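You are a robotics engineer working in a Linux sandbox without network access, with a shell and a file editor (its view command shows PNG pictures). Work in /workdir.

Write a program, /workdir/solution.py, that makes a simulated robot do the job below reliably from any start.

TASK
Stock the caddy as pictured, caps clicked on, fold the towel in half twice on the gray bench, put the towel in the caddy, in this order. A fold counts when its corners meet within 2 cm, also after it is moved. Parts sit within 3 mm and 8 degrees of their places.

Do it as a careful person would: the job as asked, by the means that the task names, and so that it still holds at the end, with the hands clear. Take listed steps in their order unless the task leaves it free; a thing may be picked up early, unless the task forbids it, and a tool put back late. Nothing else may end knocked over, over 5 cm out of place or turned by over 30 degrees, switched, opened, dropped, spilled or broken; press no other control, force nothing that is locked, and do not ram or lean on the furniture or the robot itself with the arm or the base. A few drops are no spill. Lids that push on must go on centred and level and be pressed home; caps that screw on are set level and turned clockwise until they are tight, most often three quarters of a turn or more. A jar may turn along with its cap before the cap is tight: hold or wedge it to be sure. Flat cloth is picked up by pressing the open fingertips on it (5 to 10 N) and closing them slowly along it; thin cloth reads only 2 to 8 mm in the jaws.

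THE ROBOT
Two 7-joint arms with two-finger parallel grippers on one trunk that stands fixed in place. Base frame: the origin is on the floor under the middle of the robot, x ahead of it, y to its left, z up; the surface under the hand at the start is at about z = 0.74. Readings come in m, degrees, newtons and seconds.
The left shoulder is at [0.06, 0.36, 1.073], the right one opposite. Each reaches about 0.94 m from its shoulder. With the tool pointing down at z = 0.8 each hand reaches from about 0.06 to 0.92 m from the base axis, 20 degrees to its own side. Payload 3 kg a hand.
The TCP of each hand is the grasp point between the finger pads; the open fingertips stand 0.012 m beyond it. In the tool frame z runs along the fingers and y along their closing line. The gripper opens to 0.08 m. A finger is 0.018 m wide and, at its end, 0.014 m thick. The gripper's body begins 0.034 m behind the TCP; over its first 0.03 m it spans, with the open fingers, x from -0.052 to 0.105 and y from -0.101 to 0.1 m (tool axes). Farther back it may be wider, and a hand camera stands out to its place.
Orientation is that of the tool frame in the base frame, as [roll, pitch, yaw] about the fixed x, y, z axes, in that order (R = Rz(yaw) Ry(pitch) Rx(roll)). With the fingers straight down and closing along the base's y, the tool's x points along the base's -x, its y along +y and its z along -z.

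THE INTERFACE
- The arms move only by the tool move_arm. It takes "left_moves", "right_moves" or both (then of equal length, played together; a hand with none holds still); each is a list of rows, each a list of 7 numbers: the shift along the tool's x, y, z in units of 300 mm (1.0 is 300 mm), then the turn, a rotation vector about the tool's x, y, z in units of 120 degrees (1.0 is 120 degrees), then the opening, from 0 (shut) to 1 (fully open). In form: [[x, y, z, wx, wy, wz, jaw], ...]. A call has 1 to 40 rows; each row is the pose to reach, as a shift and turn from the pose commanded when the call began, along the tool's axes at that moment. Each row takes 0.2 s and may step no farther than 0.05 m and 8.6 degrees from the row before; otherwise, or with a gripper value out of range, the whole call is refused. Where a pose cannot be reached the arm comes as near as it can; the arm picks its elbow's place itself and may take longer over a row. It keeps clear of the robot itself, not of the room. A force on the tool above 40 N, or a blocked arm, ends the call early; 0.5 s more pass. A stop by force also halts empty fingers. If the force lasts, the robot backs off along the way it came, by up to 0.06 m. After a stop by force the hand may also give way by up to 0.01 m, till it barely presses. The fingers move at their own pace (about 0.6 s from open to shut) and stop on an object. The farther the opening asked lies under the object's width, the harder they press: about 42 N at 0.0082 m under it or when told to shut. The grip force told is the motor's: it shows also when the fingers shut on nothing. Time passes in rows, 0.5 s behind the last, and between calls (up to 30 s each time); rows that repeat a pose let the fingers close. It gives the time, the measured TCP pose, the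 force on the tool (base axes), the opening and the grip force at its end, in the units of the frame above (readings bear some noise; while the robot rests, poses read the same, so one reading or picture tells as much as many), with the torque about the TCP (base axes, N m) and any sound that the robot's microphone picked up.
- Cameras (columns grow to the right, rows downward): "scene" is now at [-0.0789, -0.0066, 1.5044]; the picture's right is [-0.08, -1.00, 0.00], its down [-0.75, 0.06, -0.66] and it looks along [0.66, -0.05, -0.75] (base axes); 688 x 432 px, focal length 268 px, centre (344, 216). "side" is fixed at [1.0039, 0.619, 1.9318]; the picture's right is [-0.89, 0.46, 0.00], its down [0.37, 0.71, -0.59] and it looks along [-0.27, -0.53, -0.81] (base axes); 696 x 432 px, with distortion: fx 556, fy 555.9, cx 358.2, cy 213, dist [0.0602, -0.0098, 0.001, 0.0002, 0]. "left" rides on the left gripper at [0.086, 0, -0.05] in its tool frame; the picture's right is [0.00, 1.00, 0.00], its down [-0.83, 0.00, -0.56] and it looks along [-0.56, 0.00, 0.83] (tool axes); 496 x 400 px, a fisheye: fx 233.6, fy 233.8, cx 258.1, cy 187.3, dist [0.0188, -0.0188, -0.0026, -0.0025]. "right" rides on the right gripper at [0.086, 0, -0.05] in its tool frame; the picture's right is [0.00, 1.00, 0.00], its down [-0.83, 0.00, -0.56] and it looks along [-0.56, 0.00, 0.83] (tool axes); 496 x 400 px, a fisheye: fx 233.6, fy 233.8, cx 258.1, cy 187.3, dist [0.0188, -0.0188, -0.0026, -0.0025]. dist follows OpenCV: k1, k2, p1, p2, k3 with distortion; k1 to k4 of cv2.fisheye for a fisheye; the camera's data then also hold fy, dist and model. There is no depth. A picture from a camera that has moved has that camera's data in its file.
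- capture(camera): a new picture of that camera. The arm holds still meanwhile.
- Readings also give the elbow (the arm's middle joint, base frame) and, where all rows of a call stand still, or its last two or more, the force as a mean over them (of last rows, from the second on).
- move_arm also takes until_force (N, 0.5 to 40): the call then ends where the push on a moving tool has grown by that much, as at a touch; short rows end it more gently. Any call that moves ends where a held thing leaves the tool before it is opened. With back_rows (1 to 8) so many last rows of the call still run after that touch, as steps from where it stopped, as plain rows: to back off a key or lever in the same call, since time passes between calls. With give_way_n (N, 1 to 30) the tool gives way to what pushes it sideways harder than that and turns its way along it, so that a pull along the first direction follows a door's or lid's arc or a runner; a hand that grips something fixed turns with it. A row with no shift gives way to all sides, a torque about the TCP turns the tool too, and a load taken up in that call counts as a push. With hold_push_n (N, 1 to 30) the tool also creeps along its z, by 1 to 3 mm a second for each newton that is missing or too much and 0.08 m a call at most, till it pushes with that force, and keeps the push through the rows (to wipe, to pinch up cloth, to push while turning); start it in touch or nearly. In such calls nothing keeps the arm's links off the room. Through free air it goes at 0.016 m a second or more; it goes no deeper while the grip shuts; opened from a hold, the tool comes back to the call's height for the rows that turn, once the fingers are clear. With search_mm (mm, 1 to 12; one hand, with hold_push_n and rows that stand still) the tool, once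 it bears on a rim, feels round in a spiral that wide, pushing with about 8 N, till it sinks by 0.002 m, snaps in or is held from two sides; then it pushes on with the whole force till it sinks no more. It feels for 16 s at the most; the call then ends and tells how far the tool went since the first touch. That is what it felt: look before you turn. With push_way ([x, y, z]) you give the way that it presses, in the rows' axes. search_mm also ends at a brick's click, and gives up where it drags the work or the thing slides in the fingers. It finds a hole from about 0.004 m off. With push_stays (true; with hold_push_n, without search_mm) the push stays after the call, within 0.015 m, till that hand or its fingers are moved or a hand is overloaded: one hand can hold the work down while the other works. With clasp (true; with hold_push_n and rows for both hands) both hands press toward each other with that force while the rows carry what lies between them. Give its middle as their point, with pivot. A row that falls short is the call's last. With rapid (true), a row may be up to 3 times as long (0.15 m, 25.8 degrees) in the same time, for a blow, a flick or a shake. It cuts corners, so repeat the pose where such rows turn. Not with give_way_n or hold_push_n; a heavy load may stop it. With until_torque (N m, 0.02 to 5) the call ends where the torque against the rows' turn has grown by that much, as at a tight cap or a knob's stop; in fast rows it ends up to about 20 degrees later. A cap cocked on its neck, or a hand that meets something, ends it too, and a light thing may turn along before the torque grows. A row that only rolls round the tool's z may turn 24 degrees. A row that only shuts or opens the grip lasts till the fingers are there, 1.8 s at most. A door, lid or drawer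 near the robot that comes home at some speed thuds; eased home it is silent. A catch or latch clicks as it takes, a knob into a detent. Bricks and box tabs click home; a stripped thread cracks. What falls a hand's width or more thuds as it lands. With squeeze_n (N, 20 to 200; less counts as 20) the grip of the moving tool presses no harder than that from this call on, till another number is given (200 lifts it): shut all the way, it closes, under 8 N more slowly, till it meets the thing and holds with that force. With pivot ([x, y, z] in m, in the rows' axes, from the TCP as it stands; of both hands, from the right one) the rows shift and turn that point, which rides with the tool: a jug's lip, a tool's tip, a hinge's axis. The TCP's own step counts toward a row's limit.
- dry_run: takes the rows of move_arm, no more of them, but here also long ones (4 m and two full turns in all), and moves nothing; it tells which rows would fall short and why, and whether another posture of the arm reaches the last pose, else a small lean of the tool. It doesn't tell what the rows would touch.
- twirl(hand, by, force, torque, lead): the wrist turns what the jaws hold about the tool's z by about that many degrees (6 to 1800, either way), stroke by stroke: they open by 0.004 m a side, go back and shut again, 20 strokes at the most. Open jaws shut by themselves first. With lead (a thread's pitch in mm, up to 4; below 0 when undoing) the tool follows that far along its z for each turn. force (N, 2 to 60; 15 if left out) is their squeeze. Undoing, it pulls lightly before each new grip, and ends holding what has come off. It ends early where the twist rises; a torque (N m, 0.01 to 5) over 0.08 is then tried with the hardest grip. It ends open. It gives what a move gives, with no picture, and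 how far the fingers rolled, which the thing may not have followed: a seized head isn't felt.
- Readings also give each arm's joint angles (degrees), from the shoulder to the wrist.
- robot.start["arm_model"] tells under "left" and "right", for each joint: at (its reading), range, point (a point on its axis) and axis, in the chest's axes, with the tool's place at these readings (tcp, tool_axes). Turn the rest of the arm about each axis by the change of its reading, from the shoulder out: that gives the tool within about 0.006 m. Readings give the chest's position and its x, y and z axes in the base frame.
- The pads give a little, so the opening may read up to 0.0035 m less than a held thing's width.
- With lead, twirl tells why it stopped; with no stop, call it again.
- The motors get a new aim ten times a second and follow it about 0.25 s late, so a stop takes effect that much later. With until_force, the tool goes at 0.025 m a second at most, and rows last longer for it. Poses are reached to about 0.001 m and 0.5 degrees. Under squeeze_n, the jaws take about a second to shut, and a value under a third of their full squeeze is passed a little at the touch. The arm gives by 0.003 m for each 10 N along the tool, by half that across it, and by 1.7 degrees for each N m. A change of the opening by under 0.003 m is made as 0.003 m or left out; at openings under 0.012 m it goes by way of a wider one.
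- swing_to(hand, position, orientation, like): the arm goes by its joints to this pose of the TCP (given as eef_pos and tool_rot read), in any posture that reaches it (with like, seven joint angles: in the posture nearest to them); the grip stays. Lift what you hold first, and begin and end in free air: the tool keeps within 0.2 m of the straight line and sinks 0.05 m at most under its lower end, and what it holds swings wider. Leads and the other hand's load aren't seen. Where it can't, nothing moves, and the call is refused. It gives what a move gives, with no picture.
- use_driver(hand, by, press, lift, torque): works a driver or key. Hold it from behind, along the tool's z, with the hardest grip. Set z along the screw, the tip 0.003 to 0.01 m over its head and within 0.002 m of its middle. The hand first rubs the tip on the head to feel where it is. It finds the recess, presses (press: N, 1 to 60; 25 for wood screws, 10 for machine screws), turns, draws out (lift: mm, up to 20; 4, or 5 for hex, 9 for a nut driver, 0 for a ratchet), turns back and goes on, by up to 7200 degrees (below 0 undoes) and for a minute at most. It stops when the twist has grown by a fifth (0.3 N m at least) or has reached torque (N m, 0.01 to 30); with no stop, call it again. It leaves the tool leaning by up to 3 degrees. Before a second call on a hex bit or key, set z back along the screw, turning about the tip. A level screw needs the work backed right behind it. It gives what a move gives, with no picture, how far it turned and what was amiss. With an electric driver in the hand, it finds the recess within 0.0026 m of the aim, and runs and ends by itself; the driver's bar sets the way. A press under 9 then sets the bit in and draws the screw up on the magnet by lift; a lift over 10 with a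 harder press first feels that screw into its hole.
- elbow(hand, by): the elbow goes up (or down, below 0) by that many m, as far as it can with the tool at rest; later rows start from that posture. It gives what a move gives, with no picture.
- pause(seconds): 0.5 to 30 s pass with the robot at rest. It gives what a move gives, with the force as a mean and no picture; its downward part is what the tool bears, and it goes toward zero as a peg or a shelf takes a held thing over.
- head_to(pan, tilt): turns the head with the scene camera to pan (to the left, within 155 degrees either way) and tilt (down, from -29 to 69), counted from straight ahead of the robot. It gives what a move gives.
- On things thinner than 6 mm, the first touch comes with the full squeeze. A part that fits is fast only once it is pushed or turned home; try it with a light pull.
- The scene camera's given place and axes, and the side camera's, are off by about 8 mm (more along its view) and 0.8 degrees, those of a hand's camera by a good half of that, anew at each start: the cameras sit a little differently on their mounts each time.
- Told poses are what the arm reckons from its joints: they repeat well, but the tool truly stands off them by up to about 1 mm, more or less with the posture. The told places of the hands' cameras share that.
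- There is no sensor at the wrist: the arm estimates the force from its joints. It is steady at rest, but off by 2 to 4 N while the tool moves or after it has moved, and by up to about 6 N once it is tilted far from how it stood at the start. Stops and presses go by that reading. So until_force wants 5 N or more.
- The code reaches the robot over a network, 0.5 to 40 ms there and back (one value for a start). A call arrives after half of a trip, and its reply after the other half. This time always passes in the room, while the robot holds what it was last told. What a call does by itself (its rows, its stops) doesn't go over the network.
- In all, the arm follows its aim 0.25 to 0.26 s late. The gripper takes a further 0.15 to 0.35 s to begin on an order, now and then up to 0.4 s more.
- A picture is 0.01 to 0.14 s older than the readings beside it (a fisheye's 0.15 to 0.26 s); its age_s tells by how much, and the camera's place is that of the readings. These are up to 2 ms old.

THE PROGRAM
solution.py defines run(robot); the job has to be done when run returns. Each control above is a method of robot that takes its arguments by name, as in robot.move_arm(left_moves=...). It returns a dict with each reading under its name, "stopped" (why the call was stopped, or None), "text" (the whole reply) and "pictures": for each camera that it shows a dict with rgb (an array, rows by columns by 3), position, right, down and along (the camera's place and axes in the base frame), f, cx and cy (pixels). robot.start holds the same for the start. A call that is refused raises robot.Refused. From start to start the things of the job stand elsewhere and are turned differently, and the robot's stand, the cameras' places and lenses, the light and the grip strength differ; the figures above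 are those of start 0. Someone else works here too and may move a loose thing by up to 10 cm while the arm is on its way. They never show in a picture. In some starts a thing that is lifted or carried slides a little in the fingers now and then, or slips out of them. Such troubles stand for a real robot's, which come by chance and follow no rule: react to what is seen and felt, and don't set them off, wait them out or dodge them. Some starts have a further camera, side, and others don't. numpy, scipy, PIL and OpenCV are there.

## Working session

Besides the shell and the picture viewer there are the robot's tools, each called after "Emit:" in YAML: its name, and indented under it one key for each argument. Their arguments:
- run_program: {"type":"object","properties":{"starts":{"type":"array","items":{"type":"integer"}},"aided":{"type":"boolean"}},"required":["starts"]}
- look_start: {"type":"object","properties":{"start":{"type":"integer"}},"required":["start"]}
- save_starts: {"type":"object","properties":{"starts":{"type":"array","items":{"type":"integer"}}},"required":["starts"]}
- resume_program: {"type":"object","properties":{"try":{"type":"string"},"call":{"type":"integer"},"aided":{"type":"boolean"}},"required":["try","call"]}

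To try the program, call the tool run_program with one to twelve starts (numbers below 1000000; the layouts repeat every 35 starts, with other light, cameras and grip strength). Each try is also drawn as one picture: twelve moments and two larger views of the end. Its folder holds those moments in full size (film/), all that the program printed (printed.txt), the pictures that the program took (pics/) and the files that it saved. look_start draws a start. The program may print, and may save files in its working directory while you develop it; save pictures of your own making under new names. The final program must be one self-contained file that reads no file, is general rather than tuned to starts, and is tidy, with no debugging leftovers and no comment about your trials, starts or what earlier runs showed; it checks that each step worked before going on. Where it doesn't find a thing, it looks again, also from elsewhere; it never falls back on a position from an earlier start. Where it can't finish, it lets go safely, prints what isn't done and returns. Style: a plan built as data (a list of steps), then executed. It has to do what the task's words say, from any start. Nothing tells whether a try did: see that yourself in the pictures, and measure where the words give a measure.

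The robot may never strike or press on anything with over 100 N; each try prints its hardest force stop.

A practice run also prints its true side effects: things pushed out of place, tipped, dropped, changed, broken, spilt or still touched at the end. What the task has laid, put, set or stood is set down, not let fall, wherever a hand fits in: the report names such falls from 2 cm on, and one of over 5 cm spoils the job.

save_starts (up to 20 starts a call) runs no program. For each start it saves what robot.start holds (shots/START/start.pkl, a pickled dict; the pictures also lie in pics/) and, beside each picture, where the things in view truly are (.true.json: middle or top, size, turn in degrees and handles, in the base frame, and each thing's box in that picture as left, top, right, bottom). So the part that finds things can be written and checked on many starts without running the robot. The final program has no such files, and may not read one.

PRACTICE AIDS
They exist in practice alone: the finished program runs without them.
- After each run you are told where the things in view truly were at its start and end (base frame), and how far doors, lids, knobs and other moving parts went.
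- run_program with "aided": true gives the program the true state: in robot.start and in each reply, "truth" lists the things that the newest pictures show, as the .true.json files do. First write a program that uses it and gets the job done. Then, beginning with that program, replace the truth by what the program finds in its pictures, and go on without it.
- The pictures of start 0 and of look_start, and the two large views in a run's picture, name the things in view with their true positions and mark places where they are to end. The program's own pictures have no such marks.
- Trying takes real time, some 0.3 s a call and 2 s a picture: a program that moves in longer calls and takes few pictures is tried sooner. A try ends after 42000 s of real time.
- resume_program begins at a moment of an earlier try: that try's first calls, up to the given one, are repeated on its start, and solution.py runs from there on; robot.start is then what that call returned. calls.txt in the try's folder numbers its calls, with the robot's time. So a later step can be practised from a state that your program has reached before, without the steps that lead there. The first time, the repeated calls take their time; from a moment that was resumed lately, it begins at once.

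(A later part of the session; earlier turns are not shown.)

```bash
cd /workdir && cat src/d_motion.py src/e_scene.py
```

```text
# ---------------------------------------------------------------- motion

class Trouble(Exception):
    """A step cannot go on as planned."""


class Body:
    """Both arms, driven by poses in the base frame and openings in metres."""

    def __init__(self, robot):
        self.robot = robot
        self.reply = robot.start
        self.arms = {h: Arm(robot.start, h) for h in HANDS}
        self.jaw = {h: min(self.width(h), OPEN) for h in HANDS}
        self.mount = {h: np.zeros(6) for h in HANDS}
        self.clicked = False

    def tcp(self, hand):
        rot = Rotation.from_euler("xyz", self.reply[hand + "_tool_rot"], degrees=True)
        return pose(self.reply[hand + "_eef_pos"], rot.as_matrix())

    def joints(self, hand):
        return np.radians(self.reply[hand + "_joint angles"])

    def width(self, hand):
        return self.reply[hand + "_gripper_width"]

    def force(self, hand):
        return np.array(self.reply[hand + "_force"])

    def rows(self, hand, path, jaws):
        steps = inverse(self.tcp(hand)) @ np.array(path)
        spins = Rotation.from_matrix(steps[:, :3, :3]).as_rotvec(degrees=True)
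        return np.column_stack([steps[:, :3, 3] / 0.3, spins / 120, np.clip(jaws, 0, OPEN) / OPEN]).tolist()

    def play(self, paths, jaws, **options):
        """Runs one row for each pose, till one falls short; tells why it was stopped, if it was."""
        for first in range(0, len(jaws), 40):
            part, moves = slice(first, first + 40), {}
            for hand, path in paths.items():
                grip = [self.jaw[hand] if j is None else j for j in jaws[part]]
                moves[hand + "_moves"] = self.rows(hand, path[part], grip)
                self.jaw[hand] = grip[-1]
            self.reply = self.robot.move_arm(**moves, **options)
            self.clicked |= "snap" in self.reply.get("heard", "")
            if self.reply["stopped"] or "out of reach" in self.reply["text"]:
                break
        return self.reply["stopped"]

    def could_follow(self, paths):
        """Whether the hands could travel to their paths and follow them together."""
        paths = {hand: self.route(hand, path[0], 0.95)[1:] + path[1:] for hand, path in paths.items()}
        moves = {hand + "_moves": self.rows(hand, path, [0.06] * len(path)) for hand, path in paths.items()}
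        return "fall short" not in self.robot.dry_run(**moves)["text"]

    def move(self, goals, jaw=None, step=0.04, rows=1, **options):
        """Takes each hand through its pose or poses, the hands in step."""
        legs = {h: [self.tcp(h), *np.reshape(g, (-1, 4, 4))] for h, g in goals.items()}
        paths = {h: [] for h in goals}
        for ends in zip(*(zip(leg, leg[1:]) for leg in legs.values())):
            count = max(max(norm(b[:3, 3] - a[:3, 3]) / step, (a[2, 3] - b[2, 3]) / 0.022, angle_between(a, b) / 7.5, rows)
                        for a, b in ends)
            for hand, (a, b) in zip(goals, ends):
                paths[hand] += [blend(a, b, s) for s in np.linspace(0, 1, int(np.ceil(count)) + 1)[1:]]
        return self.play(paths, [jaw] * len(paths[hand]), **options)

    def shift(self, hands, by, **options):
        return self.move({h: shifted(self.tcp(h), by) for h in hands}, **options)

    def route(self, hand, goal, height):
        """Up to the height, across and down, turning the way that the joints would."""
        arm, start, now = self.arms[hand], self.tcp(hand), self.joints(hand)
        a, b = (at_height(t[:3, 3], max(t[2, 3], height)) for t in (start, goal))
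        shares = np.linspace(0, 1, 4)
        rots = arm.forward(now + shares[:, None] * (arm.solve(goal)[0] - now))[0]
        rots[0], rots[-1] = start[:3, :3], goal[:3, :3]
        return [arm.drawn_in(pose(a + (b - a) * s, rot)) for s, rot in zip(shares, rots)] + [goal]

    def travel(self, goals, height=0.0, jaw=None):
        """A move through free air that has to arrive."""
        stopped = self.move({h: self.route(h, g, height) for h, g in goals.items()}, jaw)
        if stopped:
            raise Trouble(stopped)
        for hand, goal in goals.items():
            if not self.is_at(hand, goal):
                self.unwind(hand, goal)

    def is_at(self, hand, goal):
        return norm(self.tcp(hand)[:3, 3] - goal[:3, 3]) < 0.008 and angle_between(self.tcp(hand), goal) < 3

    def rise(self, hand, height):
        tool = self.tcp(hand)
        if tool[2, 3] < height:
            self.move({hand: self.arms[hand].drawn_in(shifted(tool, Z * (height - tool[2, 3])))}, step=0.025)

    def twist(self, hand):
        """By how many degrees the shoulder is off the plain elbow-up posture."""
        return np.degrees(abs(self.joints(hand) - self.arms[hand].solve(self.tcp(hand))[0][0])[:3].max())

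    def unwind(self, hand, goal):
        """Reaches the goal from above by a swing into an elbow-up posture."""
        self.rise(hand, 0.97)
        high = self.arms[hand].drawn_in(shifted(goal, Z * max(0.97 - goal[2, 3], 0)))
        try:
            self.reply = self.robot.swing_to(
                hand=hand, position=high[:3, 3].tolist(), like=np.degrees(self.arms[hand].solve(high)[0][0]).tolist(),
                orientation=Rotation.from_matrix(goal[:3, :3]).as_euler("xyz", degrees=True).tolist())
        except self.robot.Refused as refusal:
            raise Trouble(f"the {hand} hand cannot get there: {refusal}") from None
        if self.move({hand: goal}) or not self.is_at(hand, goal):
            raise Trouble(f"the {hand} hand fell short")

    def rest(self):
        self.reply = self.robot.pause(seconds=0.5)

    def look(self, hand):
        """A picture of the hand's camera, taken once the arm has come to rest."""
        self.rest()
        picture = self.robot.capture(camera=hand)["pictures"][hand]
        return View(picture, hand, self.tcp(hand), self.width(hand)).corrected(self.mount[hand])


# ---------------------------------------------------------------- what stands on the bench, and how to take it

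@dataclasses.dataclass(eq=False)
class Thing:
    """place is in the base frame; seat, in the caddy's, is set once it is stocked; doubt is that of its turn, in degrees."""
    name: str
    kind: Kind
    colour: str
    place: np.ndarray = None
    seat: np.ndarray = None
    doubt: float = 0.0

    def cloud(self):
        return apply(self.place, self.kind.shape.cloud)

    def covers(self, points):
        return np.all(abs(apply(inverse(self.place), points)[..., :2]) < self.kind.shape.cloud.max(0)[:2], -1)


@dataclasses.dataclass
class Carry:
    """A hand comes to reach, holds the thing at grasp (both in the thing's frame) and sets it down at goal."""
    thing: Thing
    hand: str
    grasp: np.ndarray
    reach: np.ndarray
    width: float
    opening: float
    goal: np.ndarray


def hand_parts(inner, opening):
    """Boxes that bound the hand, endless toward the wrist: x from, x to, |y| from, |y| to, z of the front."""
    a, b = inner / 2, opening / 2
    return np.array([(-0.009, 0.009, a, b + 0.0145, 0.012), (-0.0105, 0.0105, a, b + 0.021, -0.008),
                     (-0.0105, 0.0105, a, b + 0.027, -0.018), (-0.032, 0.032, 0, 0.102, -0.034),
                     (0, 0.106, 0, 0.018, -0.034), (-0.052, 0.05, 0, 0.05, -0.052)], np.float32)


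def corners_of(parts, tools):
    local = np.array([(x, s * y, z) for *xs, y0, y1, z in parts for x in xs for y in (y0, y1) for s in (-1, 1)])
    return local @ tools[..., :3, :3].swapaxes(-1, -2) + tools[..., None, :3, 3]


def gap_to(parts, tools, points):
    """For each tool pose, the least distance from the hand's parts to the points."""
    local = (points.astype(np.float32) - tools[:, None, :3, 3].astype(np.float32)) @ tools[:, :3, :3].astype(np.float32)
    x, y, z = local[..., 0], abs(local[..., 1]), local[..., 2]
    squares = [(x - np.clip(x, x0, x1)) ** 2 + (y - np.clip(y, y0, y1)) ** 2 + np.maximum(z - front, 0) ** 2
               for x0, x1, y0, y1, front in parts]
    return np.sqrt(np.min(squares, (0, 2), initial=1.0))


def backed(tool, by):
    return shifted(tool, -by * tool[:3, 2])


def grasps_of(kind, widths, spots, rolls=(0,)):
    """Grips across the thing's axis: the tool in its frame as it holds and as it takes, width, spin, pitch and cost.

    widths gives the width at each spin about the axis; each spot is (height, set back, set aside, cost)."""
    grasps = []
    for pitch, (height, back, aside, cost) in itertools.product(range(-180, 180, 5), spots):
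        for spin, width in widths.items():
            tool = pose(height * Z, down(spin, pitch)) @ pose((aside, 0, -back), UPRIGHT)
            if gap_to(hand_parts(0, 0)[3:], tool[None], kind.shape.cloud[::3])[0] > 0.0025:
                grasps += [(tool, tool @ spun(X, roll), width, spin, pitch, cost + (roll != 0)) for roll in rolls]
    return [np.array(column) for column in zip(*grasps)]


ROUND = range(0, 360, 15)
GRASPS = {
    BOTTLE: grasps_of(BOTTLE, dict.fromkeys(ROUND, 0.036), [(0.004, 0, 0, 0), (0.0125, 0, 0, 0.1), (0.0165, 0, 0, 0.4)] + [
        (height, back, 0, 1 + 60 * back) for height in (0.01, -0.004, -0.018, -0.03) for back in (0.002, 0.006, 0.0095)]),
    BLOCK: grasps_of(BLOCK, {0: 0.0246, 90: 0.0396, 180: 0.0246, 270: 0.0396},
                     [(0.012, 0.002, 0, 0), (0.012, 0.007, 0, 0.1), (0.02, 0.003, 0, 0.3), (0.02, 0.007, 0, 0.5)] +
                     [(height, 0.01, 0, 1) for height in (-0.018, 0, 0.018)], (0, -10, 10)),
    CAP: grasps_of(CAP, dict.fromkeys(ROUND, 0.026), [(0, back, 0, 30 * back) for back in (0.002, 0.0045, 0.007)] + [
        (0, back, aside, 1 + 50 * back) for back in (0.005, 0.009, 0.0125) for aside in (-0.005, 0, 0.005)], (0, -10, 10))}
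GAZE = np.array([-0.44, 0.0, 0.9])


class Scene:
    """The things as last seen, and the room that they leave to a hand."""

    def __init__(self, arms):
        self.arms = arms
        self.towel, self.caddy = Thing("towel", TOWEL, "orange"), Thing("caddy", CADDY, "white")
        self.board, self.tub = Thing("board", BOARD, "wood"), Thing("tub", TUB, "blue")
        self.goods = [Thing("polish bottle", BOTTLE, "yellow"), Thing("cleaner bottle", BOTTLE, "green"),
                      Thing("first cap", CAP, "black"), Thing("second cap", CAP, "black"),
                      Thing("red block", BLOCK, "red"), Thing("blue block", BLOCK, "blue")]
        self.leaflet = Thing("leaflet", LEAFLET, "white")
        self.middle = None
        self.shunned = {hand: [] for hand in HANDS}

    def named(self, name):
        return next(thing for thing in self.goods if thing.name == name)

    def nearer_hand(self, point):
        """The right hand wherever it has room to look round a point, else the left."""
        return "right" if norm((point - self.arms["right"].base)[:2]) < 0.66 else "left"

    def move_caddy(self, place):
        self.caddy.place = place
        for thing in self.goods:
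            if thing.seat is not None:
                thing.place = place @ thing.seat

    def ground(self, points):
        """The height of what a thing would rest on under each point."""
        height = np.full(np.shape(points)[:-1], BENCH)
        for thing in (self.towel, self.board, self.tub, self.caddy):
            if thing.place is not None:
                height = np.where(thing.covers(points), thing.cloud()[:, 2].max(), height)
        if self.caddy.place is not None:
            in_bay = np.all(abs(apply(inverse(self.caddy.place), points) - BAY)[..., :2] < BAY_SIZE / 2, -1)
            height = np.where(in_bay, self.caddy.place[2, 3] + BAY[2], height)
        return height

    def settled(self, kind, place):
        """The place, set flat on its ground where it nearly is so; a round thing that does not stand gets a level y."""
        rot, tilt, snap = place[:3, :3], tilt_of(place), 18 if kind is BOTTLE else 12
        if kind is not BLOCK and snap < tilt < 180 - snap:
            rot = turn(Z, bearing(rot[:, 2])) @ turn(Y, tilt)
        axis = np.argmax(abs(rot[2]))
        up = rot[:, axis] * np.sign(rot[2, axis])
        if up[2] > np.cos(np.radians(snap if kind is CAP or tilt < snap else 5)):
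            rot = Rotation.from_rotvec(np.cross(up, Z) / np.sinc(np.arccos(min(up[2], 1)) / np.pi)).as_matrix() @ rot
            height = self.ground(place[:3, 3]) + kind.lift(rot)
            if abs(height - place[2, 3]) < 0.004:
                return pose(at_height(place[:3, 3], height), rot)
        return pose(place[:3, 3], rot)

    def obstacles(self, but=()):
        clouds = [t.cloud() for t in (*self.goods, self.tub) if t.place is not None and t not in but]
        clouds += [apply(t.place, t.kind.shape.middles) for t in (self.board, self.caddy) if t.place is not None]
        return np.vstack(clouds + [np.zeros((1, 3))])

    def leaflet_gap(self, points):
        """How far the points keep from the leaflet; till it is found, from all the room behind the towel."""
        place, half = self.leaflet.place, 0.22
        if place is None:
            place, half = pose(self.middle + 0.225 * X, turn(Y, -70)), 0.35
        local = apply(inverse(place), points)
        return np.max([local[..., 2], abs(local[..., 1]) - half, points[..., 2] - BENCH - 0.28], 0)

    def room(self, hand, tools):
        """Degrees left to the joints' ends; it runs out, too, toward the bench, the leaflet and the robot's body."""
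        arm, parts = self.arms[hand], hand_parts(0, OPEN)
        q, room = arm.solve(tools)
        wrist, flange = arm.forward(q)[3][:, 4], tools[:, :3, 3] - 0.2 * tools[:, :3, 2]
        gaps = [wrist[:, 2] - BENCH - 0.1, self.leaflet_gap(wrist) - 0.1, self.leaflet_gap(flange) - 0.06,
                self.leaflet_gap(corners_of(parts, tools)).min(1) - 0.01]
        if self.leaflet.place is not None:
            gaps.append(gap_to(parts, tools, apply(self.leaflet.place, LEAFLET.shape.middles[::2])) - 0.015)
        for post, radius in (np.zeros(3), 0.14), (self.arms[OTHER[hand]].base, 0.21):
            gaps += [norm((point - post)[:, :2]) - radius for point in (wrist, flange)]
        gap = np.min(gaps, 0)
        return np.minimum(room, np.where(gap > 0, 5 + 500 * gap, 100 * gap - 1)), q

    def cost_of(self, hand, tools, width, but):
        """What speaks against each pose of a hand with its fingers just open around a thing, and its free room."""
        parts = hand_parts(width, width + 0.008)
        corners = corners_of(parts, tools)
        fine = (corners[..., 2] - self.ground(corners)).min(1) > 0.002
        for failed in self.shunned[hand]:
            fine &= (norm(tools[:, :3, 3] - failed[:3, 3]) > 0.03) | (np.sum(tools[:, :3, :3] * failed[:3, :3], (1, 2)) < 2.6)
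        fine = np.flatnonzero(fine)
        cost, gap = np.full(len(tools), np.inf), np.zeros(len(tools))
        if len(fine):
            room, q = self.room(hand, tools[fine])
            for by in -0.1 * tools[fine, :3, 2], 0.08 * Z:
                away = tools[fine]
                away[:, :3, 3] += by
                room = np.minimum(room, self.arms[hand].solve(away, q, 8)[1] + 3)
            points = self.obstacles(but)
            points = points[spatial.cKDTree(tools[fine, :3, 3]).query(points)[0] < 0.17]
            gap[fine] = gap_to(parts, tools[fine], points)
            roll = abs(np.degrees(q[:, 6] - (self.arms[hand].low[6] + self.arms[hand].high[6]) / 2))
            lean = 180 - tilt_of(tools[fine])
            cost[fine] = np.where((room > 5) & (gap[fine] > 0.002) & (lean < 76), (lean / 40) ** 2 + lean / 100 + roll / 400
                                  + 2 * ramp(room, 15, 5) + 2 * ramp(gap[fine], 0.012, 0.002) ** 2, np.inf)
        return cost, gap

    def plan(self, thing, hands, goals, pitches=180, awkward=False):
        """The best way to carry the thing to one of the places that goals(spin) lists; None if there is none."""
        grasps, reaches, widths, spins, pitch, extra = GRASPS[thing.kind]
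        places = [thing.place] + [thing.place @ spun(X, 180)] * (thing.kind is BLOCK)
        picks = []
        for hand, place, width in itertools.product(hands, places, np.unique(widths)):
            tools = place @ reaches
            each = np.flatnonzero((widths == width) & (abs(pitch) <= pitches) & ((extra >= 1) == awkward)
                                  & (tilt_of(tools) > (145 if awkward else 120)) & (abs(tools[:, 2, 1]) < 0.3))
            cost, gap = self.cost_of(hand, tools[each], width, [thing])
            cost += extra[each] + 3 * abs(tools[each, 2, 1])
            picks += [(c, hand, place, k, g) for c, k, g in zip(cost, each, gap) if np.isfinite(c)]
        best, least, known = None, np.inf, {}
        for cost, hand, place, k, gap in sorted(picks, key=lambda pick: pick[0]):
            if cost >= least:
                break
            options = np.array(goals(spins[k]))
            tools = options @ grasps[k]
            key = hand, widths[k], np.round(tools[0] + 1e-6, 4).tobytes()
            if key not in known:
                known[key] = self.cost_of(hand, tools, widths[k], [thing])[0]
            total = cost + known[key] + abs(wrap(tilt_of(options), 90)) / 8
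            if total.min() < least:
                least, best = total.min(), (place, Carry(
                    thing, hand, grasps[k], reaches[k], widths[k], widths[k] + np.clip(gap + 0.005, 0.008, 0.022),
                    options[total.argmin()]))
        if best is None:
            return None
        thing.place = best[0]
        return best[1]

    def headroom(self, path, held=None):
        """The height at which a hand, with what it holds, clears everything along the path."""
        path = np.array([blend(a, b, s) for a, b in zip(path, path[1:]) for s in np.linspace(0, 1, 5)])
        points = self.obstacles([held.thing] if held else [])
        lean = np.sin(np.radians(tilt_of(path))).max()
        near = spatial.cKDTree(path[:, :2, 3]).query(points[:, :2])[0] < 0.14 + 0.15 * lean
        lowest = corners_of(hand_parts(0, OPEN), path)[..., 2].min(1)
        if held:
            lowest = np.minimum(lowest, [apply(t, held.thing.kind.shape.cloud)[:, 2].min() for t in path @ inverse(held.grasp)])
        return points[near, 2].max(initial=BENCH + 0.02) + 0.02 + (path[:, 2, 3] - lowest).max()

    def free_spots(self, thing, ready):
        """Level spots with room about them: a few on hard ground, and one on the towel, which creeps under a load.

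        A thing that is ready for its seat needs little room, but the right hand has to reach it."""
        spots = self.middle + np.mgrid[-0.12:0.15:0.02, -0.12:0.51:0.02, 0:1].reshape(3, -1).T
        heights = self.ground(spots[:, None] + np.insert(circle(0.064, 12), 2, 0, 1))
        spots[:, 2] = heights[:, 0]
        others = self.obstacles([thing])
        free = spatial.cKDTree(others[others[:, 2] > BOARD_TOP + 0.002, :2]).query(spots[:, :2])[0]
        stretch = {hand: abs(norm((spots - arm.base)[:, :2]) - 0.56) for hand, arm in self.arms.items()}
        near, far = np.sort(list(stretch.values()), 0)
        on_towel = self.towel.covers(spots[:, None] + np.insert(circle(0.11, 12), 2, 0, 1))
        soft = on_towel.all(1)
        even = (np.ptp(heights, 1) == 0) & (soft == on_towel.any(1))
        costs = np.where(even, 3 * np.maximum(0.13 - free, 0) + np.maximum(far if ready else near, 0.08), np.inf)
        fit = (free > 0.065) & (stretch["right"] < 0.2) if ready else (free > 0.115) & (near < 0.13)
        hard = []
        for i in np.argsort(costs):
            if even[i] and fit[i] and not soft[i] and all(norm(spots[i] - spot) > 0.07 for spot in hard):
                hard.append(spots[i])
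        return hard[:3], [spots[np.argmin(costs + 10 * ~soft + far)]]

    def stage(self, thing, spots, leans):
        """Places on the spots with the thing leaning so about the fingers' closing line."""
        def goals(spin):
            rots = [turn(Y, lean) @ turn(Z, -spin) for lean in leans]
            return [pose(spot + Z * thing.kind.lift(rot), turned_rot)
                    for spot in spots for rot in rots for turned_rot in turned(rot, 0, 360, 20)]
        return goals

    def viewpoint(self, hand, target, yaw, tilt, distance):
        """The pose in reach that comes nearest to showing the target from that side and distance."""
        changes = np.array(list(itertools.product(range(-180, 180, 20), (0, 15, -12), (0, 0.05, 0.1, 0.2))))
        inward = level(self.arms[hand].base - target)
        rots = [down(yaw + turn_by, tilt + tilt_by) for turn_by, tilt_by, _ in changes]
        tools = np.array([pose(target - rot @ (GAZE * distance + CAMERA) + inward * back, rot)
                          for rot, back in zip(rots, changes[:, 2])])
        tools[:, 2, 3] = np.maximum(tools[:, 2, 3], 0.875)
        room = self.room(hand, tools)[0]
        return tools[np.argmin(abs(changes) @ (1 / 30, 1 / 15, 15) + 2 * ramp(room, 15, 3) + np.maximum(3 - room, 0) * 10)]
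```

```bash
cd /workdir && sed -n 1,260p src/f_stock.py
```

```text
# ---------------------------------------------------------------- looking around

# Where each hand looks, from the towel's middle: (ahead, to the left), yaw, tilt, distance.
GOODS_TOUR = [((-0.04, 0.31), 0, 10, 0.29), ((-0.04, 0.31), -90, 10, 0.29), ((-0.04, 0.29), -175, 15, 0.29),
              ((-0.06, 0.12), -170, 0, 0.23), ((0.0, 0.1), -85, 20, 0.24), ((-0.08, 0.14), 0, 0, 0.23)]
CADDY_TOUR = [((-0.04, -0.03), 0, 10, 0.29), ((-0.02, -0.03), 90, 10, 0.29), ((0.0, -0.05), 175, 15, 0.29),
              ((-0.08, -0.25), 170, 0, 0.23), ((0.0, -0.25), 85, 20, 0.24), ((-0.08, -0.25), 0, 0, 0.23)]
FLAT = (0.006, 0.006, 0.0002, 0.2, 0.2, 6)
SLID = (0.006, 0.006, 0.0002, 0.2, 0.2, 0.01)
SURE = 5


class Lookout:
    """Finds things with the cameras and takes the hands about above them."""

    def __init__(self, robot):
        self.body = Body(robot)
        self.scene = Scene(self.body.arms)
        self.held = None

    def go(self, goals, jaw=None):
        paths = [[self.body.tcp(hand), *self.body.route(hand, goal, 0)] for hand, goal in goals.items()]
        self.body.travel(goals, max(self.scene.headroom(path, self.held) for path in paths), jaw)

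    def parking(self, hand):
        return pose((0.38, 0.5 * SIDE[hand], 1.05), down(-60 * SIDE[hand]))

    def park(self, hand):
        """Takes the empty hand aside, and its arm into a plain posture."""
        if not self.body.is_at(hand, self.parking(hand)):
            self.go({hand: self.parking(hand)}, OPEN)
        if self.body.twist(hand) > 15:
            self.body.unwind(hand, self.parking(hand))

    def make_way(self, hand):
        """Parks the other hand, and this one, too, if it is empty and its arm has wound itself up."""
        self.park(OTHER[hand])
        if not self.held and self.body.twist(hand) > 90:
            self.park(hand)

    def tour(self, tours):
        """The hands' views from each of their stations."""
        views = {hand: [] for hand in tours}
        for stations in zip(*tours.values()):
            self.go({hand: self.scene.viewpoint(hand, self.scene.middle + (*offset, 0), *how)
                     for hand, (offset, *how) in zip(tours, stations)}, OPEN)
            for hand in tours:
                views[hand].append(self.body.look(hand))
        return views

    def look_at(self, hand, target, yaw, tilt=0, distance=0.2):
        self.make_way(hand)
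        self.go({hand: self.scene.viewpoint(hand, target, yaw, tilt, distance)}, None if self.held else OPEN)
        return self.body.look(hand)

    def find_towel(self):
        """Finds the towel, about which the work lies, with the head's camera."""
        robot = self.body.robot
        for pan, tilt in (None, None), (0, 45), (-25, 45), (25, 45), (0, 60):
            if pan is not None:
                self.body.travel({hand: self.parking(hand) for hand in HANDS}, 1.0)
                robot.head_to(pan=pan, tilt=tilt)
            view = View(robot.capture(camera="scene")["pictures"]["scene"])
            grid = np.mgrid[0.1:1.1:0.01, -0.8:0.8:0.01, BENCH:1].transpose(1, 2, 3, 0)[:, :, 0]
            orange = view.sample("orange", grid)
            votes = 2 * ndimage.uniform_filter(orange, 32) - ndimage.uniform_filter(orange, 42)
            if votes.max() > 0.9:
                self.scene.middle = grid.reshape(-1, 3)[votes.argmax()]
                self.scene.towel.place = pose(self.scene.middle + 0.001 * Z, UPRIGHT)
                return
        raise Trouble("the towel is not in sight")

    def survey(self):
        """Sights the hand cameras in and finds everything."""
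        for hand in HANDS:
            if self.body.twist(hand) > 45:
                self.park(hand)
        views = self.tour({"left": GOODS_TOUR, "right": CADDY_TOUR})
        for hand in HANDS:
            if not self.body.mount[hand].any():
                self.body.mount[hand] = calibrate(views[hand])
                views[hand] = [view.corrected(self.body.mount[hand]) for view in views[hand]]
        scene = self.scene
        self.find_flat(scene.towel, views["left"][3:] + views["right"][:3], scene.middle, 0.12)
        self.find_leaflet(views["left"][3:] + views["right"][:3])
        self.find_flat(scene.board, views["left"][:3], scene.middle + 0.32 * Y, 0.14)
        self.find_flat(scene.tub, views["left"][:3], scene.middle + (0.15, 0.48, 0), 0.18)
        if not self.find_flat(scene.caddy, [self.unhidden(v) for v in views["right"][3:]], scene.middle - 0.33 * Y, 0.12):
            self.find_caddy()
        scene.move_caddy(scene.caddy.place)
        loose = [thing for thing in scene.goods if thing.seat is None]
        for thing in loose:
            thing.place = None
        self.find_loose(loose, views["left"], (-0.23, 0.0), (0.27, 0.62))
        self.find_loose([thing for thing in loose if thing.place is None], views["right"], (-0.23, -0.55), (0.27, 0.1))
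        for thing in loose:
            if thing.place is not None and (thing.kind is CAP or (thing.kind is BOTTLE and tilt_of(thing.place) < 5)):
                thing.doubt = 180

    def find_flat(self, thing, views, near, span):
        fits = [hunt(thing.kind, thing.colour, views, near, span)]
        if thing.place is not None:
            fits.append(refine(thing.kind.shape, thing.colour, views, thing.place, FLAT, reaches=(9, 5, 3, 2)))
        place, share = max(fits, key=lambda fit: fit[1])
        if share > thing.kind.sure:
            thing.place = place
        return share > thing.kind.sure

    def find_leaflet(self, views):
        """Finds the line of the leaflet's foot, then its ends."""
        place = hunt(LEAFLET, "white", views, self.scene.middle + 0.305 * X, 0.065)[0]
        shifts = np.outer(np.arange(-0.15, 0.15, 0.004), place[:3, 1])
        place = shifted(place, shifts[contrast(LEAFLET.shape, "white", views, place, shifts, 0.005).argmax()])
        place, share = refine(LEAFLET.shape, "white", views, place, FLAT)
        if share > LEAFLET.sure:
            self.scene.leaflet.place = place

    def find_caddy(self):
        near = self.scene.middle - 0.33 * Y if self.scene.caddy.place is None else self.scene.caddy.place[:3, 3]
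        views = []
        for yaw in 90, 0, 160:
            views.append(self.unhidden(self.look_at("right", near - 0.05 * X, yaw, 10, 0.28)))
            if len(views) > 1 and self.find_flat(self.scene.caddy, views, near, 0.14):
                return self.scene.move_caddy(self.scene.caddy.place)
        raise Trouble("the caddy is not in sight")

    def follow_caddy(self, view):
        """Takes down a small shift of the caddy; tells whether the view shows it about where it was."""
        place, share = refine(CADDY.shape, "white", [self.unhidden(view)], self.scene.caddy.place, FLAT, reaches=(8, 5, 3, 2))
        if share > CADDY.sure:
            self.scene.move_caddy(place)
        return share > CADDY.sure

    def unhidden(self, view, but=None):
        """The view without what is held and what stands in the caddy."""
        if self.held:
            view = view.without(apply(view.tool @ inverse(self.held.grasp), self.held.thing.kind.shape.cloud))
        for thing in self.scene.goods:
            if thing.seat is not None and thing is not but:
                view = view.without(thing.cloud())
        return view

    def find_loose(self, things, views, low, high):
        """Looks for the things between two corners, counted from the towel's middle."""
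        scene, fits = self.scene, {}
        for thing in things:
            kind, colour = thing.kind, thing.colour
            if colour not in fits:
                spots = blobs(colour, views, scene.middle[:2] + low, scene.middle[:2] + high, 0.03 if kind is CAP else 0.05)
                fits[colour] = [hunt(kind, colour, views, spot, 0.032 if kind is BOTTLE else 0.016,
                                     (0.001, max(scene.ground(spot), BOARD_TOP) - BENCH)) for spot in spots]
            taken = [t.place[:3, 3] for t in scene.goods if t.place is not None and t is not thing]
            free = [(place, share) for place, share in fits[colour]
                    if share > kind.sure and all(norm((place[:3, 3] - p)[:2]) > 0.015 for p in taken)]
            if free:
                self.note(thing, max(free, key=lambda fit: fit[1])[0], views)

    def note(self, thing, place, views):
        """Takes down a loose thing's place, with the way that a cap opens or a label faces."""
        place = refine(thing.kind.shape, thing.colour, views, self.scene.settled(thing.kind, place), FLAT, reaches=(3, 2))[0]
        thing.place, thing.doubt = self.scene.settled(thing.kind, place), 0
        if thing.kind is CAP:
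            place, evidence = hollow_end_down(thing.place, views)
            thing.place, thing.doubt = self.scene.settled(CAP, place), 180 * (evidence < 0.6)
        if thing.kind is BOTTLE and tilt_of(thing.place) < 5:
            thing.place, thing.doubt = label_forward(thing.place, thing.colour, views)

    def look_around(self, thing, hand):
        """Finds a thing anew near where it was, from two sides, or three while its label or hollow is unseen."""
        near, views = thing.place[:3, 3], []
        corner = (near - self.scene.middle)[:2]
        facing = bearing(-self.body.tcp(hand)[:3, 0])
        yaws = bearing(near - self.body.arms[hand].base) + np.array([-55, 55, -150 * SIDE[hand]])
        for yaw in sorted(yaws[:2], key=lambda yaw: abs(wrap(yaw - facing))) + [yaws[2]]:
            views.append(self.unhidden(self.look_at(hand, near, yaw, -15 if thing.kind is BOTTLE else -5, 0.2)))
            if len(views) > 1:
                thing.place = None
                self.find_loose([thing], views, corner - 0.13, corner + 0.13)
                if thing.place is not None and thing.doubt <= SURE:
                    return
        if thing.place is None:
            raise Trouble(f"the {thing.name} is not where it was")
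        thing.doubt *= thing.doubt > 2 * SURE


# ---------------------------------------------------------------- stocking the caddy

CAP_ON_NECK = 0.0405
SQUEEZE = {BOTTLE: 30, BLOCK: 30, CAP: 200}
PLAY = {BOTTLE: 0.0024, BLOCK: 0.0014, CAP: 0.002}
PROBES = [(0, 0), (1, 0), (-1, 0), (0, 1), (0, -1), (1.5, 1), (-1.5, -1), (1.5, -1), (-1.5, 1)]
MEETING = np.array([0.45, 0.0, 1.0])
STILL = (0.001, 0.001, 0.0002, 0.2, 0.2, 0.5)


class Stocker(Lookout):
    """Brings the goods to their seats, by way of a free spot where one grip will not do."""

    def seat_of(self, thing, bottle):
        """Where the thing belongs, in the base frame."""
        if bottle:
            return pose(bottle.place[:3, 3] + CAP_ON_NECK * Z, UPRIGHT)
        spot = (*POCKETS[thing.colour], BAY[2] + thing.kind.lift(UPRIGHT))
        return self.scene.caddy.place @ pose(spot, turn(Z, 180 if thing.kind is BOTTLE else 90))

    def stock(self, name, on=None):
        thing, bottle = self.scene.named(name), on and self.scene.named(on)
        for moves in range(8):
            if thing.place is None:
                raise Trouble(f"the {name} is not in sight")
            if thing.seat is not None and (self.press_cap(thing) if bottle else self.check_seat(thing)):
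                return
            if thing.doubt > SURE:
                self.look_around(thing, self.scene.nearer_hand(thing.place[:3, 3]))
            carry, finish = self.next_carry(thing, bottle, bold=moves > 0)
            if self.pick(carry):
                finish(carry)
        raise Trouble(f"the {name} cannot be brought to its seat")

    def next_carry(self, thing, bottle, bold):
        """The next move toward the seat and its second half; if bold, an awkward grip comes before a mere change of spot."""
        scene, seat = self.scene, self.seat_of(thing, bottle)
        turns = {BOTTLE: [0], BLOCK: [0, 180], CAP: ROUND}[thing.kind]
        if thing.doubt <= SURE:
            carry = scene.plan(thing, ["right"], lambda spin: [seat @ spun(Z, a - spin * (len(turns) > 2)) for a in turns], 15)
            if carry:
                return carry, lambda carry: self.insert(carry, bottle)
        if thing.kind is CAP and tilt_of(thing.place) > 125:
            for awkward, hand in itertools.product((False, True), HANDS):
                carry = scene.plan(thing, [hand], lambda spin: [thing.place], awkward=awkward)
                if carry:
                    return carry, self.turn_over
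        others = [t for t in scene.goods if t is not thing and t.seat is None and t.place is not None]
        others = [t for t in others if norm(t.place[:3, 3] - thing.place[:3, 3]) < 0.13]
        others.sort(key=lambda t: norm(t.place[:3, 3] - thing.place[:3, 3]))
        ways = [(thing, 0, False)] + [(thing, 0, True)] * bold + [(thing, 90, False), (thing, 0, True), (thing, 90, True)]
        ways += [(t, lean, awkward) for awkward in (False, True) for t in others for lean in (0, 90, 180)]
        for mover, lean, awkward in ways:
            leans = [side + off for side in {lean, wrap(-lean)} for off in ((0, -7, 7, -14, 14) if mover.kind is CAP else (0,))]
            for spots in filter(len, scene.free_spots(mover, ready=mover is thing and lean == 0)):
                carry = scene.plan(mover, HANDS, scene.stage(mover, spots, leans), awkward=awkward)
                if carry:
                    return carry, self.set_down
        raise Trouble(f"no grip is free on the {thing.name}")

    def pick(self, carry):
        """Takes the thing, unless a last look shows it elsewhere than planned."""
        body, thing, hand = self.body, carry.thing, carry.hand
        self.make_way(hand)
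        self.scene.shunned[hand].append(thing.place @ carry.reach)
        self.go({hand: backed(thing.place @ carry.reach, 0.1)}, carry.opening)
        self.scene.shunned[hand].pop()
        unturned = thing.kind is BOTTLE and tilt_of(thing.place) < 5
        place, share = refine(thing.kind.shape, thing.colour, [body.look(hand)], thing.place, SLID if unturned else FLAT)
        if share < 0.7 * thing.kind.sure or norm(place[:3, 3] - thing.place[:3, 3]) > 0.005:
            self.look_around(thing, hand)
            return False
        tool = place @ carry.reach
```

```bash
cd /workdir && sed -n 260,470p src/f_stock.py
```

```text
        tool = place @ carry.reach
        body.move({hand: backed(tool, 0.065)})
        if body.move({hand: tool}, until_force=9) or norm(body.tcp(hand)[:3, 3] - tool[:3, 3]) > 0.003:
            body.move({hand: backed(tool, 0.1)})
            raise Trouble(f"something is in the way to the {thing.name}")
        body.move({hand: tool}, jaw=0, rows=3, squeeze_n=SQUEEZE[thing.kind])
        self.held = carry
        self.check_grip()
        body.shift([hand], 0.02 * Z, step=0.01)
        self.check_grip()
        return True

    def check_grip(self):
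        if abs(self.body.width(self.held.hand) + 0.001 - self.held.width) > 0.004:
            raise Trouble(f"the {self.held.thing.name} is not in the grip")

    def bring(self, aim):
        """Carries the held thing to the pose that aim() gives for its grip; returns the view from there."""
        for _ in range(4):
            try:
                self.go({self.held.hand: aim()})
                return self.look_at_grip()
            except Trouble:
                self.look_at_grip()
        raise Trouble(f"the {self.held.thing.name} cannot be carried there")

    def look_at_grip(self):
        """A view that tells whether the held thing has slid in the fingers."""
        carry, thing = self.held, self.held.thing
        view = self.body.look(carry.hand)
        self.check_grip()
        guess = view.tool @ inverse(carry.grasp)
        place, share = in_fingers(thing.kind.shape, view, guess)
        slid = (place[:3, 3] - guess[:3, 3]) @ view.tool[:3, :3]
        if share > 0.45 and (abs(slid[0]) > 0.004 or angle_between(place, guess) > 6):
            guess = place
        elif share > 0.45 and abs(slid[2]) > 0.002:
            guess = shifted(guess, slid[2] * view.tool[:3, 2])
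        if thing.kind is BOTTLE and tilt_of(guess) < 20:
            guess = guess @ spun(Z, label_turn(guess, view) or 0)
        carry.grasp = inverse(guess) @ view.tool
        return view

    def let_go(self):
        carry, hand = self.held, self.held.hand
        carry.thing.place = self.body.tcp(hand) @ inverse(carry.grasp)
        self.body.move({hand: self.body.tcp(hand)}, jaw=carry.width + 0.01)
        self.held = None
        self.body.shift([hand], 0.07 * Z, step=0.015)

    def set_down(self, carry):
        """Sets the held thing down at the carry's goal without pressing it, and finds it there."""
        body, hand, thing = self.body, carry.hand, carry.thing
        planned = carry.goal @ carry.grasp

        def aim(above):
            tool = planned
            if thing.kind is not CAP and tilt_of(carry.goal) < 10:
                lean = np.cross((tool @ inverse(carry.grasp))[:3, 2], Z) @ tool[:3, 1]
                tool = tool @ spun(Y, np.degrees(lean))
            lowest = min(apply(tool @ inverse(carry.grasp), thing.kind.shape.cloud)[:, 2].min(),
                         corners_of(hand_parts(0, carry.opening), tool)[:, 2].min())
            return shifted(tool, (self.scene.ground(carry.goal[:3, 3]) + above - lowest) * Z)

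        self.bring(lambda: aim(0.03))
        body.move({hand: aim(0.01)}, step=0.01)
        body.move({hand: aim(0.002)}, step=0.002, until_force=5)
        self.let_go()
        self.look_around(thing, hand)

    def turn_over(self, carry):
        """Passes the held cap to the other hand, which takes it crosswise from its closed end and sets it down."""
        body, scene, cap, giver = self.body, self.scene, carry.thing, carry.hand
        taker = OTHER[giver]
        giving, taking = (turn(Y, roll) @ down(90 * SIDE[hand], 90) for hand, roll in ((giver, -45), (taker, -135)))

        def offer():
            return pose(MEETING, giving @ turn(Y, -np.degrees(np.arctan2(carry.grasp[2, 0], carry.grasp[2, 2]))))

        def take(short):
            return backed(pose((body.tcp(giver) @ inverse(carry.grasp))[:3, 3], taking), short)

        self.bring(offer)
        self.go({giver: offer()})
        self.go({taker: take(0.1)}, carry.width + 0.022)
        self.look_at_grip()
        body.move({taker: take(0.04)})
        if body.move({taker: take(0.007)}, until_force=9):
            body.move({taker: take(0.1)})
            raise Trouble(f"the {cap.name} cannot be passed on")
        body.move({taker: body.tcp(taker)}, jaw=0, rows=3, squeeze_n=SQUEEZE[CAP])
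        if abs(body.width(taker) + 0.001 - carry.width) > 0.004:
            body.move({taker: body.tcp(taker)}, jaw=carry.width + 0.022)
            body.move({taker: take(0.1)})
            raise Trouble(f"the {cap.name} cannot be passed on")
        body.move({giver: body.tcp(giver)}, jaw=carry.width + 0.02)
        body.move({giver: backed(body.tcp(giver), 0.1)}, step=0.02)
        grasp = pose(0.007 * Z, down())
        self.held = carry = Carry(cap, taker, grasp, grasp, carry.width, carry.width + 0.01, None)
        self.make_way(taker)
        for spots in filter(len, scene.free_spots(cap, ready=True)):
            goals = np.array(scene.stage(cap, spots, [0])(0))
            cost = scene.cost_of(taker, goals @ grasp, carry.width, [cap])[0]
            if np.isfinite(cost.min()):
                carry.goal = goals[cost.argmin()]
                return self.set_down(carry)
        raise Trouble(f"no spot is free for the {cap.name}")

    def aside(self):
        """A free spot for the held thing, in reach of the hand that holds it."""
        hard, soft = self.scene.free_spots(self.held.thing, ready=self.held.hand == "right")
        return next((spot for spot in hard if norm((spot - self.body.arms[self.held.hand].base)[:2]) < 0.76), soft[0])

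    def insert(self, carry, bottle):
        """Sets the held thing into its pocket or onto its bottle."""
        body, scene, thing, hand = self.body, self.scene, carry.thing, carry.hand
        depth = 0.012 if bottle else POCKET_DEPTH
        turn_in_seat = inverse(self.seat_of(thing, bottle)) @ carry.goal

        def aim(above):
            return shifted(self.seat_of(thing, bottle) @ turn_in_seat @ carry.grasp, above * Z)

        if not self.follow_caddy(self.bring(lambda: aim(0.04 if bottle else 0.1))):
            self.find_caddy()
            self.bring(lambda: aim(0.04 if bottle else 0.1))
        for _ in range(2):
            if not np.isfinite(scene.cost_of(hand, aim(0)[None], carry.width, [thing, bottle])[0][0]):
                break
            body.move({hand: aim(depth + 0.015)})
            view = self.look_at_grip()
            if bottle:
                bottle.place = refine(BOTTLE.shape, bottle.colour, [self.unhidden(view, bottle)], bottle.place, STILL)[0]
            else:
                scene.move_caddy(refine(CADDY.shape, "white", [self.unhidden(view)], scene.caddy.place, STILL)[0])
            body.clicked = False
            if self.feel_in(aim(0), depth):
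                if bottle and not body.clicked:
                    body.move({hand: body.tcp(hand)}, rows=8, hold_push_n=28, push_way=(-body.tcp(hand)[2, :3]).tolist())
                self.let_go()
                thing.seat = inverse(scene.caddy.place) @ self.seat_of(thing, bottle)
                return scene.move_caddy(scene.caddy.place)
        raise Trouble(f"the {thing.name} does not go in")

    def feel_in(self, home, depth):
        """Lowers the held thing gently toward home, and round about it where it meets the rim; tells whether it sank."""
        body, hand = self.body, self.held.hand
        ahead = level(home[:3, 0]) * PLAY[self.held.thing.kind]
        clear = []
        for x, y in PROBES:
            tool = shifted(home, x * ahead + y * np.cross(Z, ahead))
            body.move({hand: clear + [shifted(tool, (depth + 0.003) * Z)]}, step=0.01)
            body.move({hand: shifted(tool, -0.003 * Z)}, step=0.002, until_force=6)
            if 0.004 < body.tcp(hand)[2, 3] - home[2, 3] < depth - 0.005:
                body.move({hand: body.tcp(hand)}, rows=8, hold_push_n=12, push_way=(-tool[2, :3]).tolist())
            self.check_grip()
            if body.tcp(hand)[2, 3] - home[2, 3] < depth - 0.008:
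                return True
            clear = [shifted(tool, (depth + 0.002) * Z)]
        body.shift([hand], 0.015 * Z, step=0.005)
        return False

    def check_seat(self, thing):
        """Looks from the side whether the thing stands in its pocket; a bottle whose label faces off is loose again."""
        scene, side = self.scene, -np.sign(POCKETS[thing.colour][1] - 0.06)
        for yaw, tilt in (80 * side, -10), (0, 0), (130 * side, -10):
            view = self.look_at("right", thing.place[:3, 3], yaw, tilt, 0.2)
            self.follow_caddy(view)
            view = self.unhidden(view, thing)
            place, share = refine(thing.kind.shape, thing.colour, [view], thing.place, SLID)
            if share > 0.7 * thing.kind.sure and norm(place[:3, 3] - thing.place[:3, 3]) < 0.004:
                off = (thing.kind is BOTTLE and label_turn(place, view)) or 0
                if abs(off) > 5.5:
                    thing.place, thing.seat = scene.caddy.place @ thing.seat @ spun(Z, off), None
                return abs(off) <= 5.5
        thing.seat = None
        raise Trouble(f"the {thing.name} is not in its seat")

    def press_cap(self, cap):
        """Presses the cap with both fingertips unless it has been heard to click."""
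        body = self.body
        top = pose(cap.place[:3, 3] + 0.02 * Z, body.tcp("right")[:3, :3])
        for _ in range(2):
            if body.clicked:
                break
            self.go({"right": shifted(top, 0.015 * Z)}, 0.013)
            body.move({"right": shifted(top, -0.004 * Z)}, until_force=6)
            body.move({"right": body.tcp("right")}, rows=10, hold_push_n=30)
            body.shift(["right"], 0.04 * Z, step=0.01)
        if not body.clicked:
            cap.seat = None
            raise Trouble(f"the {cap.name} does not click")
        return True

    def free_hands(self):
        """Lets go of what is held at a free spot, and raises the hands."""
        body = self.body
        if self.held and body.width(self.held.hand) > 0.008:
            hand = self.held.hand
            body.shift([hand], 0.03 * Z, step=0.01)
            above = pose(self.aside() + 0.13 * Z, body.tcp(hand)[:3, :3])
            body.move({hand: body.route(hand, above, 0.96)})
            body.shift([hand], -0.115 * Z, until_force=5)
            self.let_go()
        self.held = None
        for hand in HANDS * 2:
            body.rise(hand, 0.93)

    def look_again(self):
        if self.scene.middle is not None:
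            self.survey()
```

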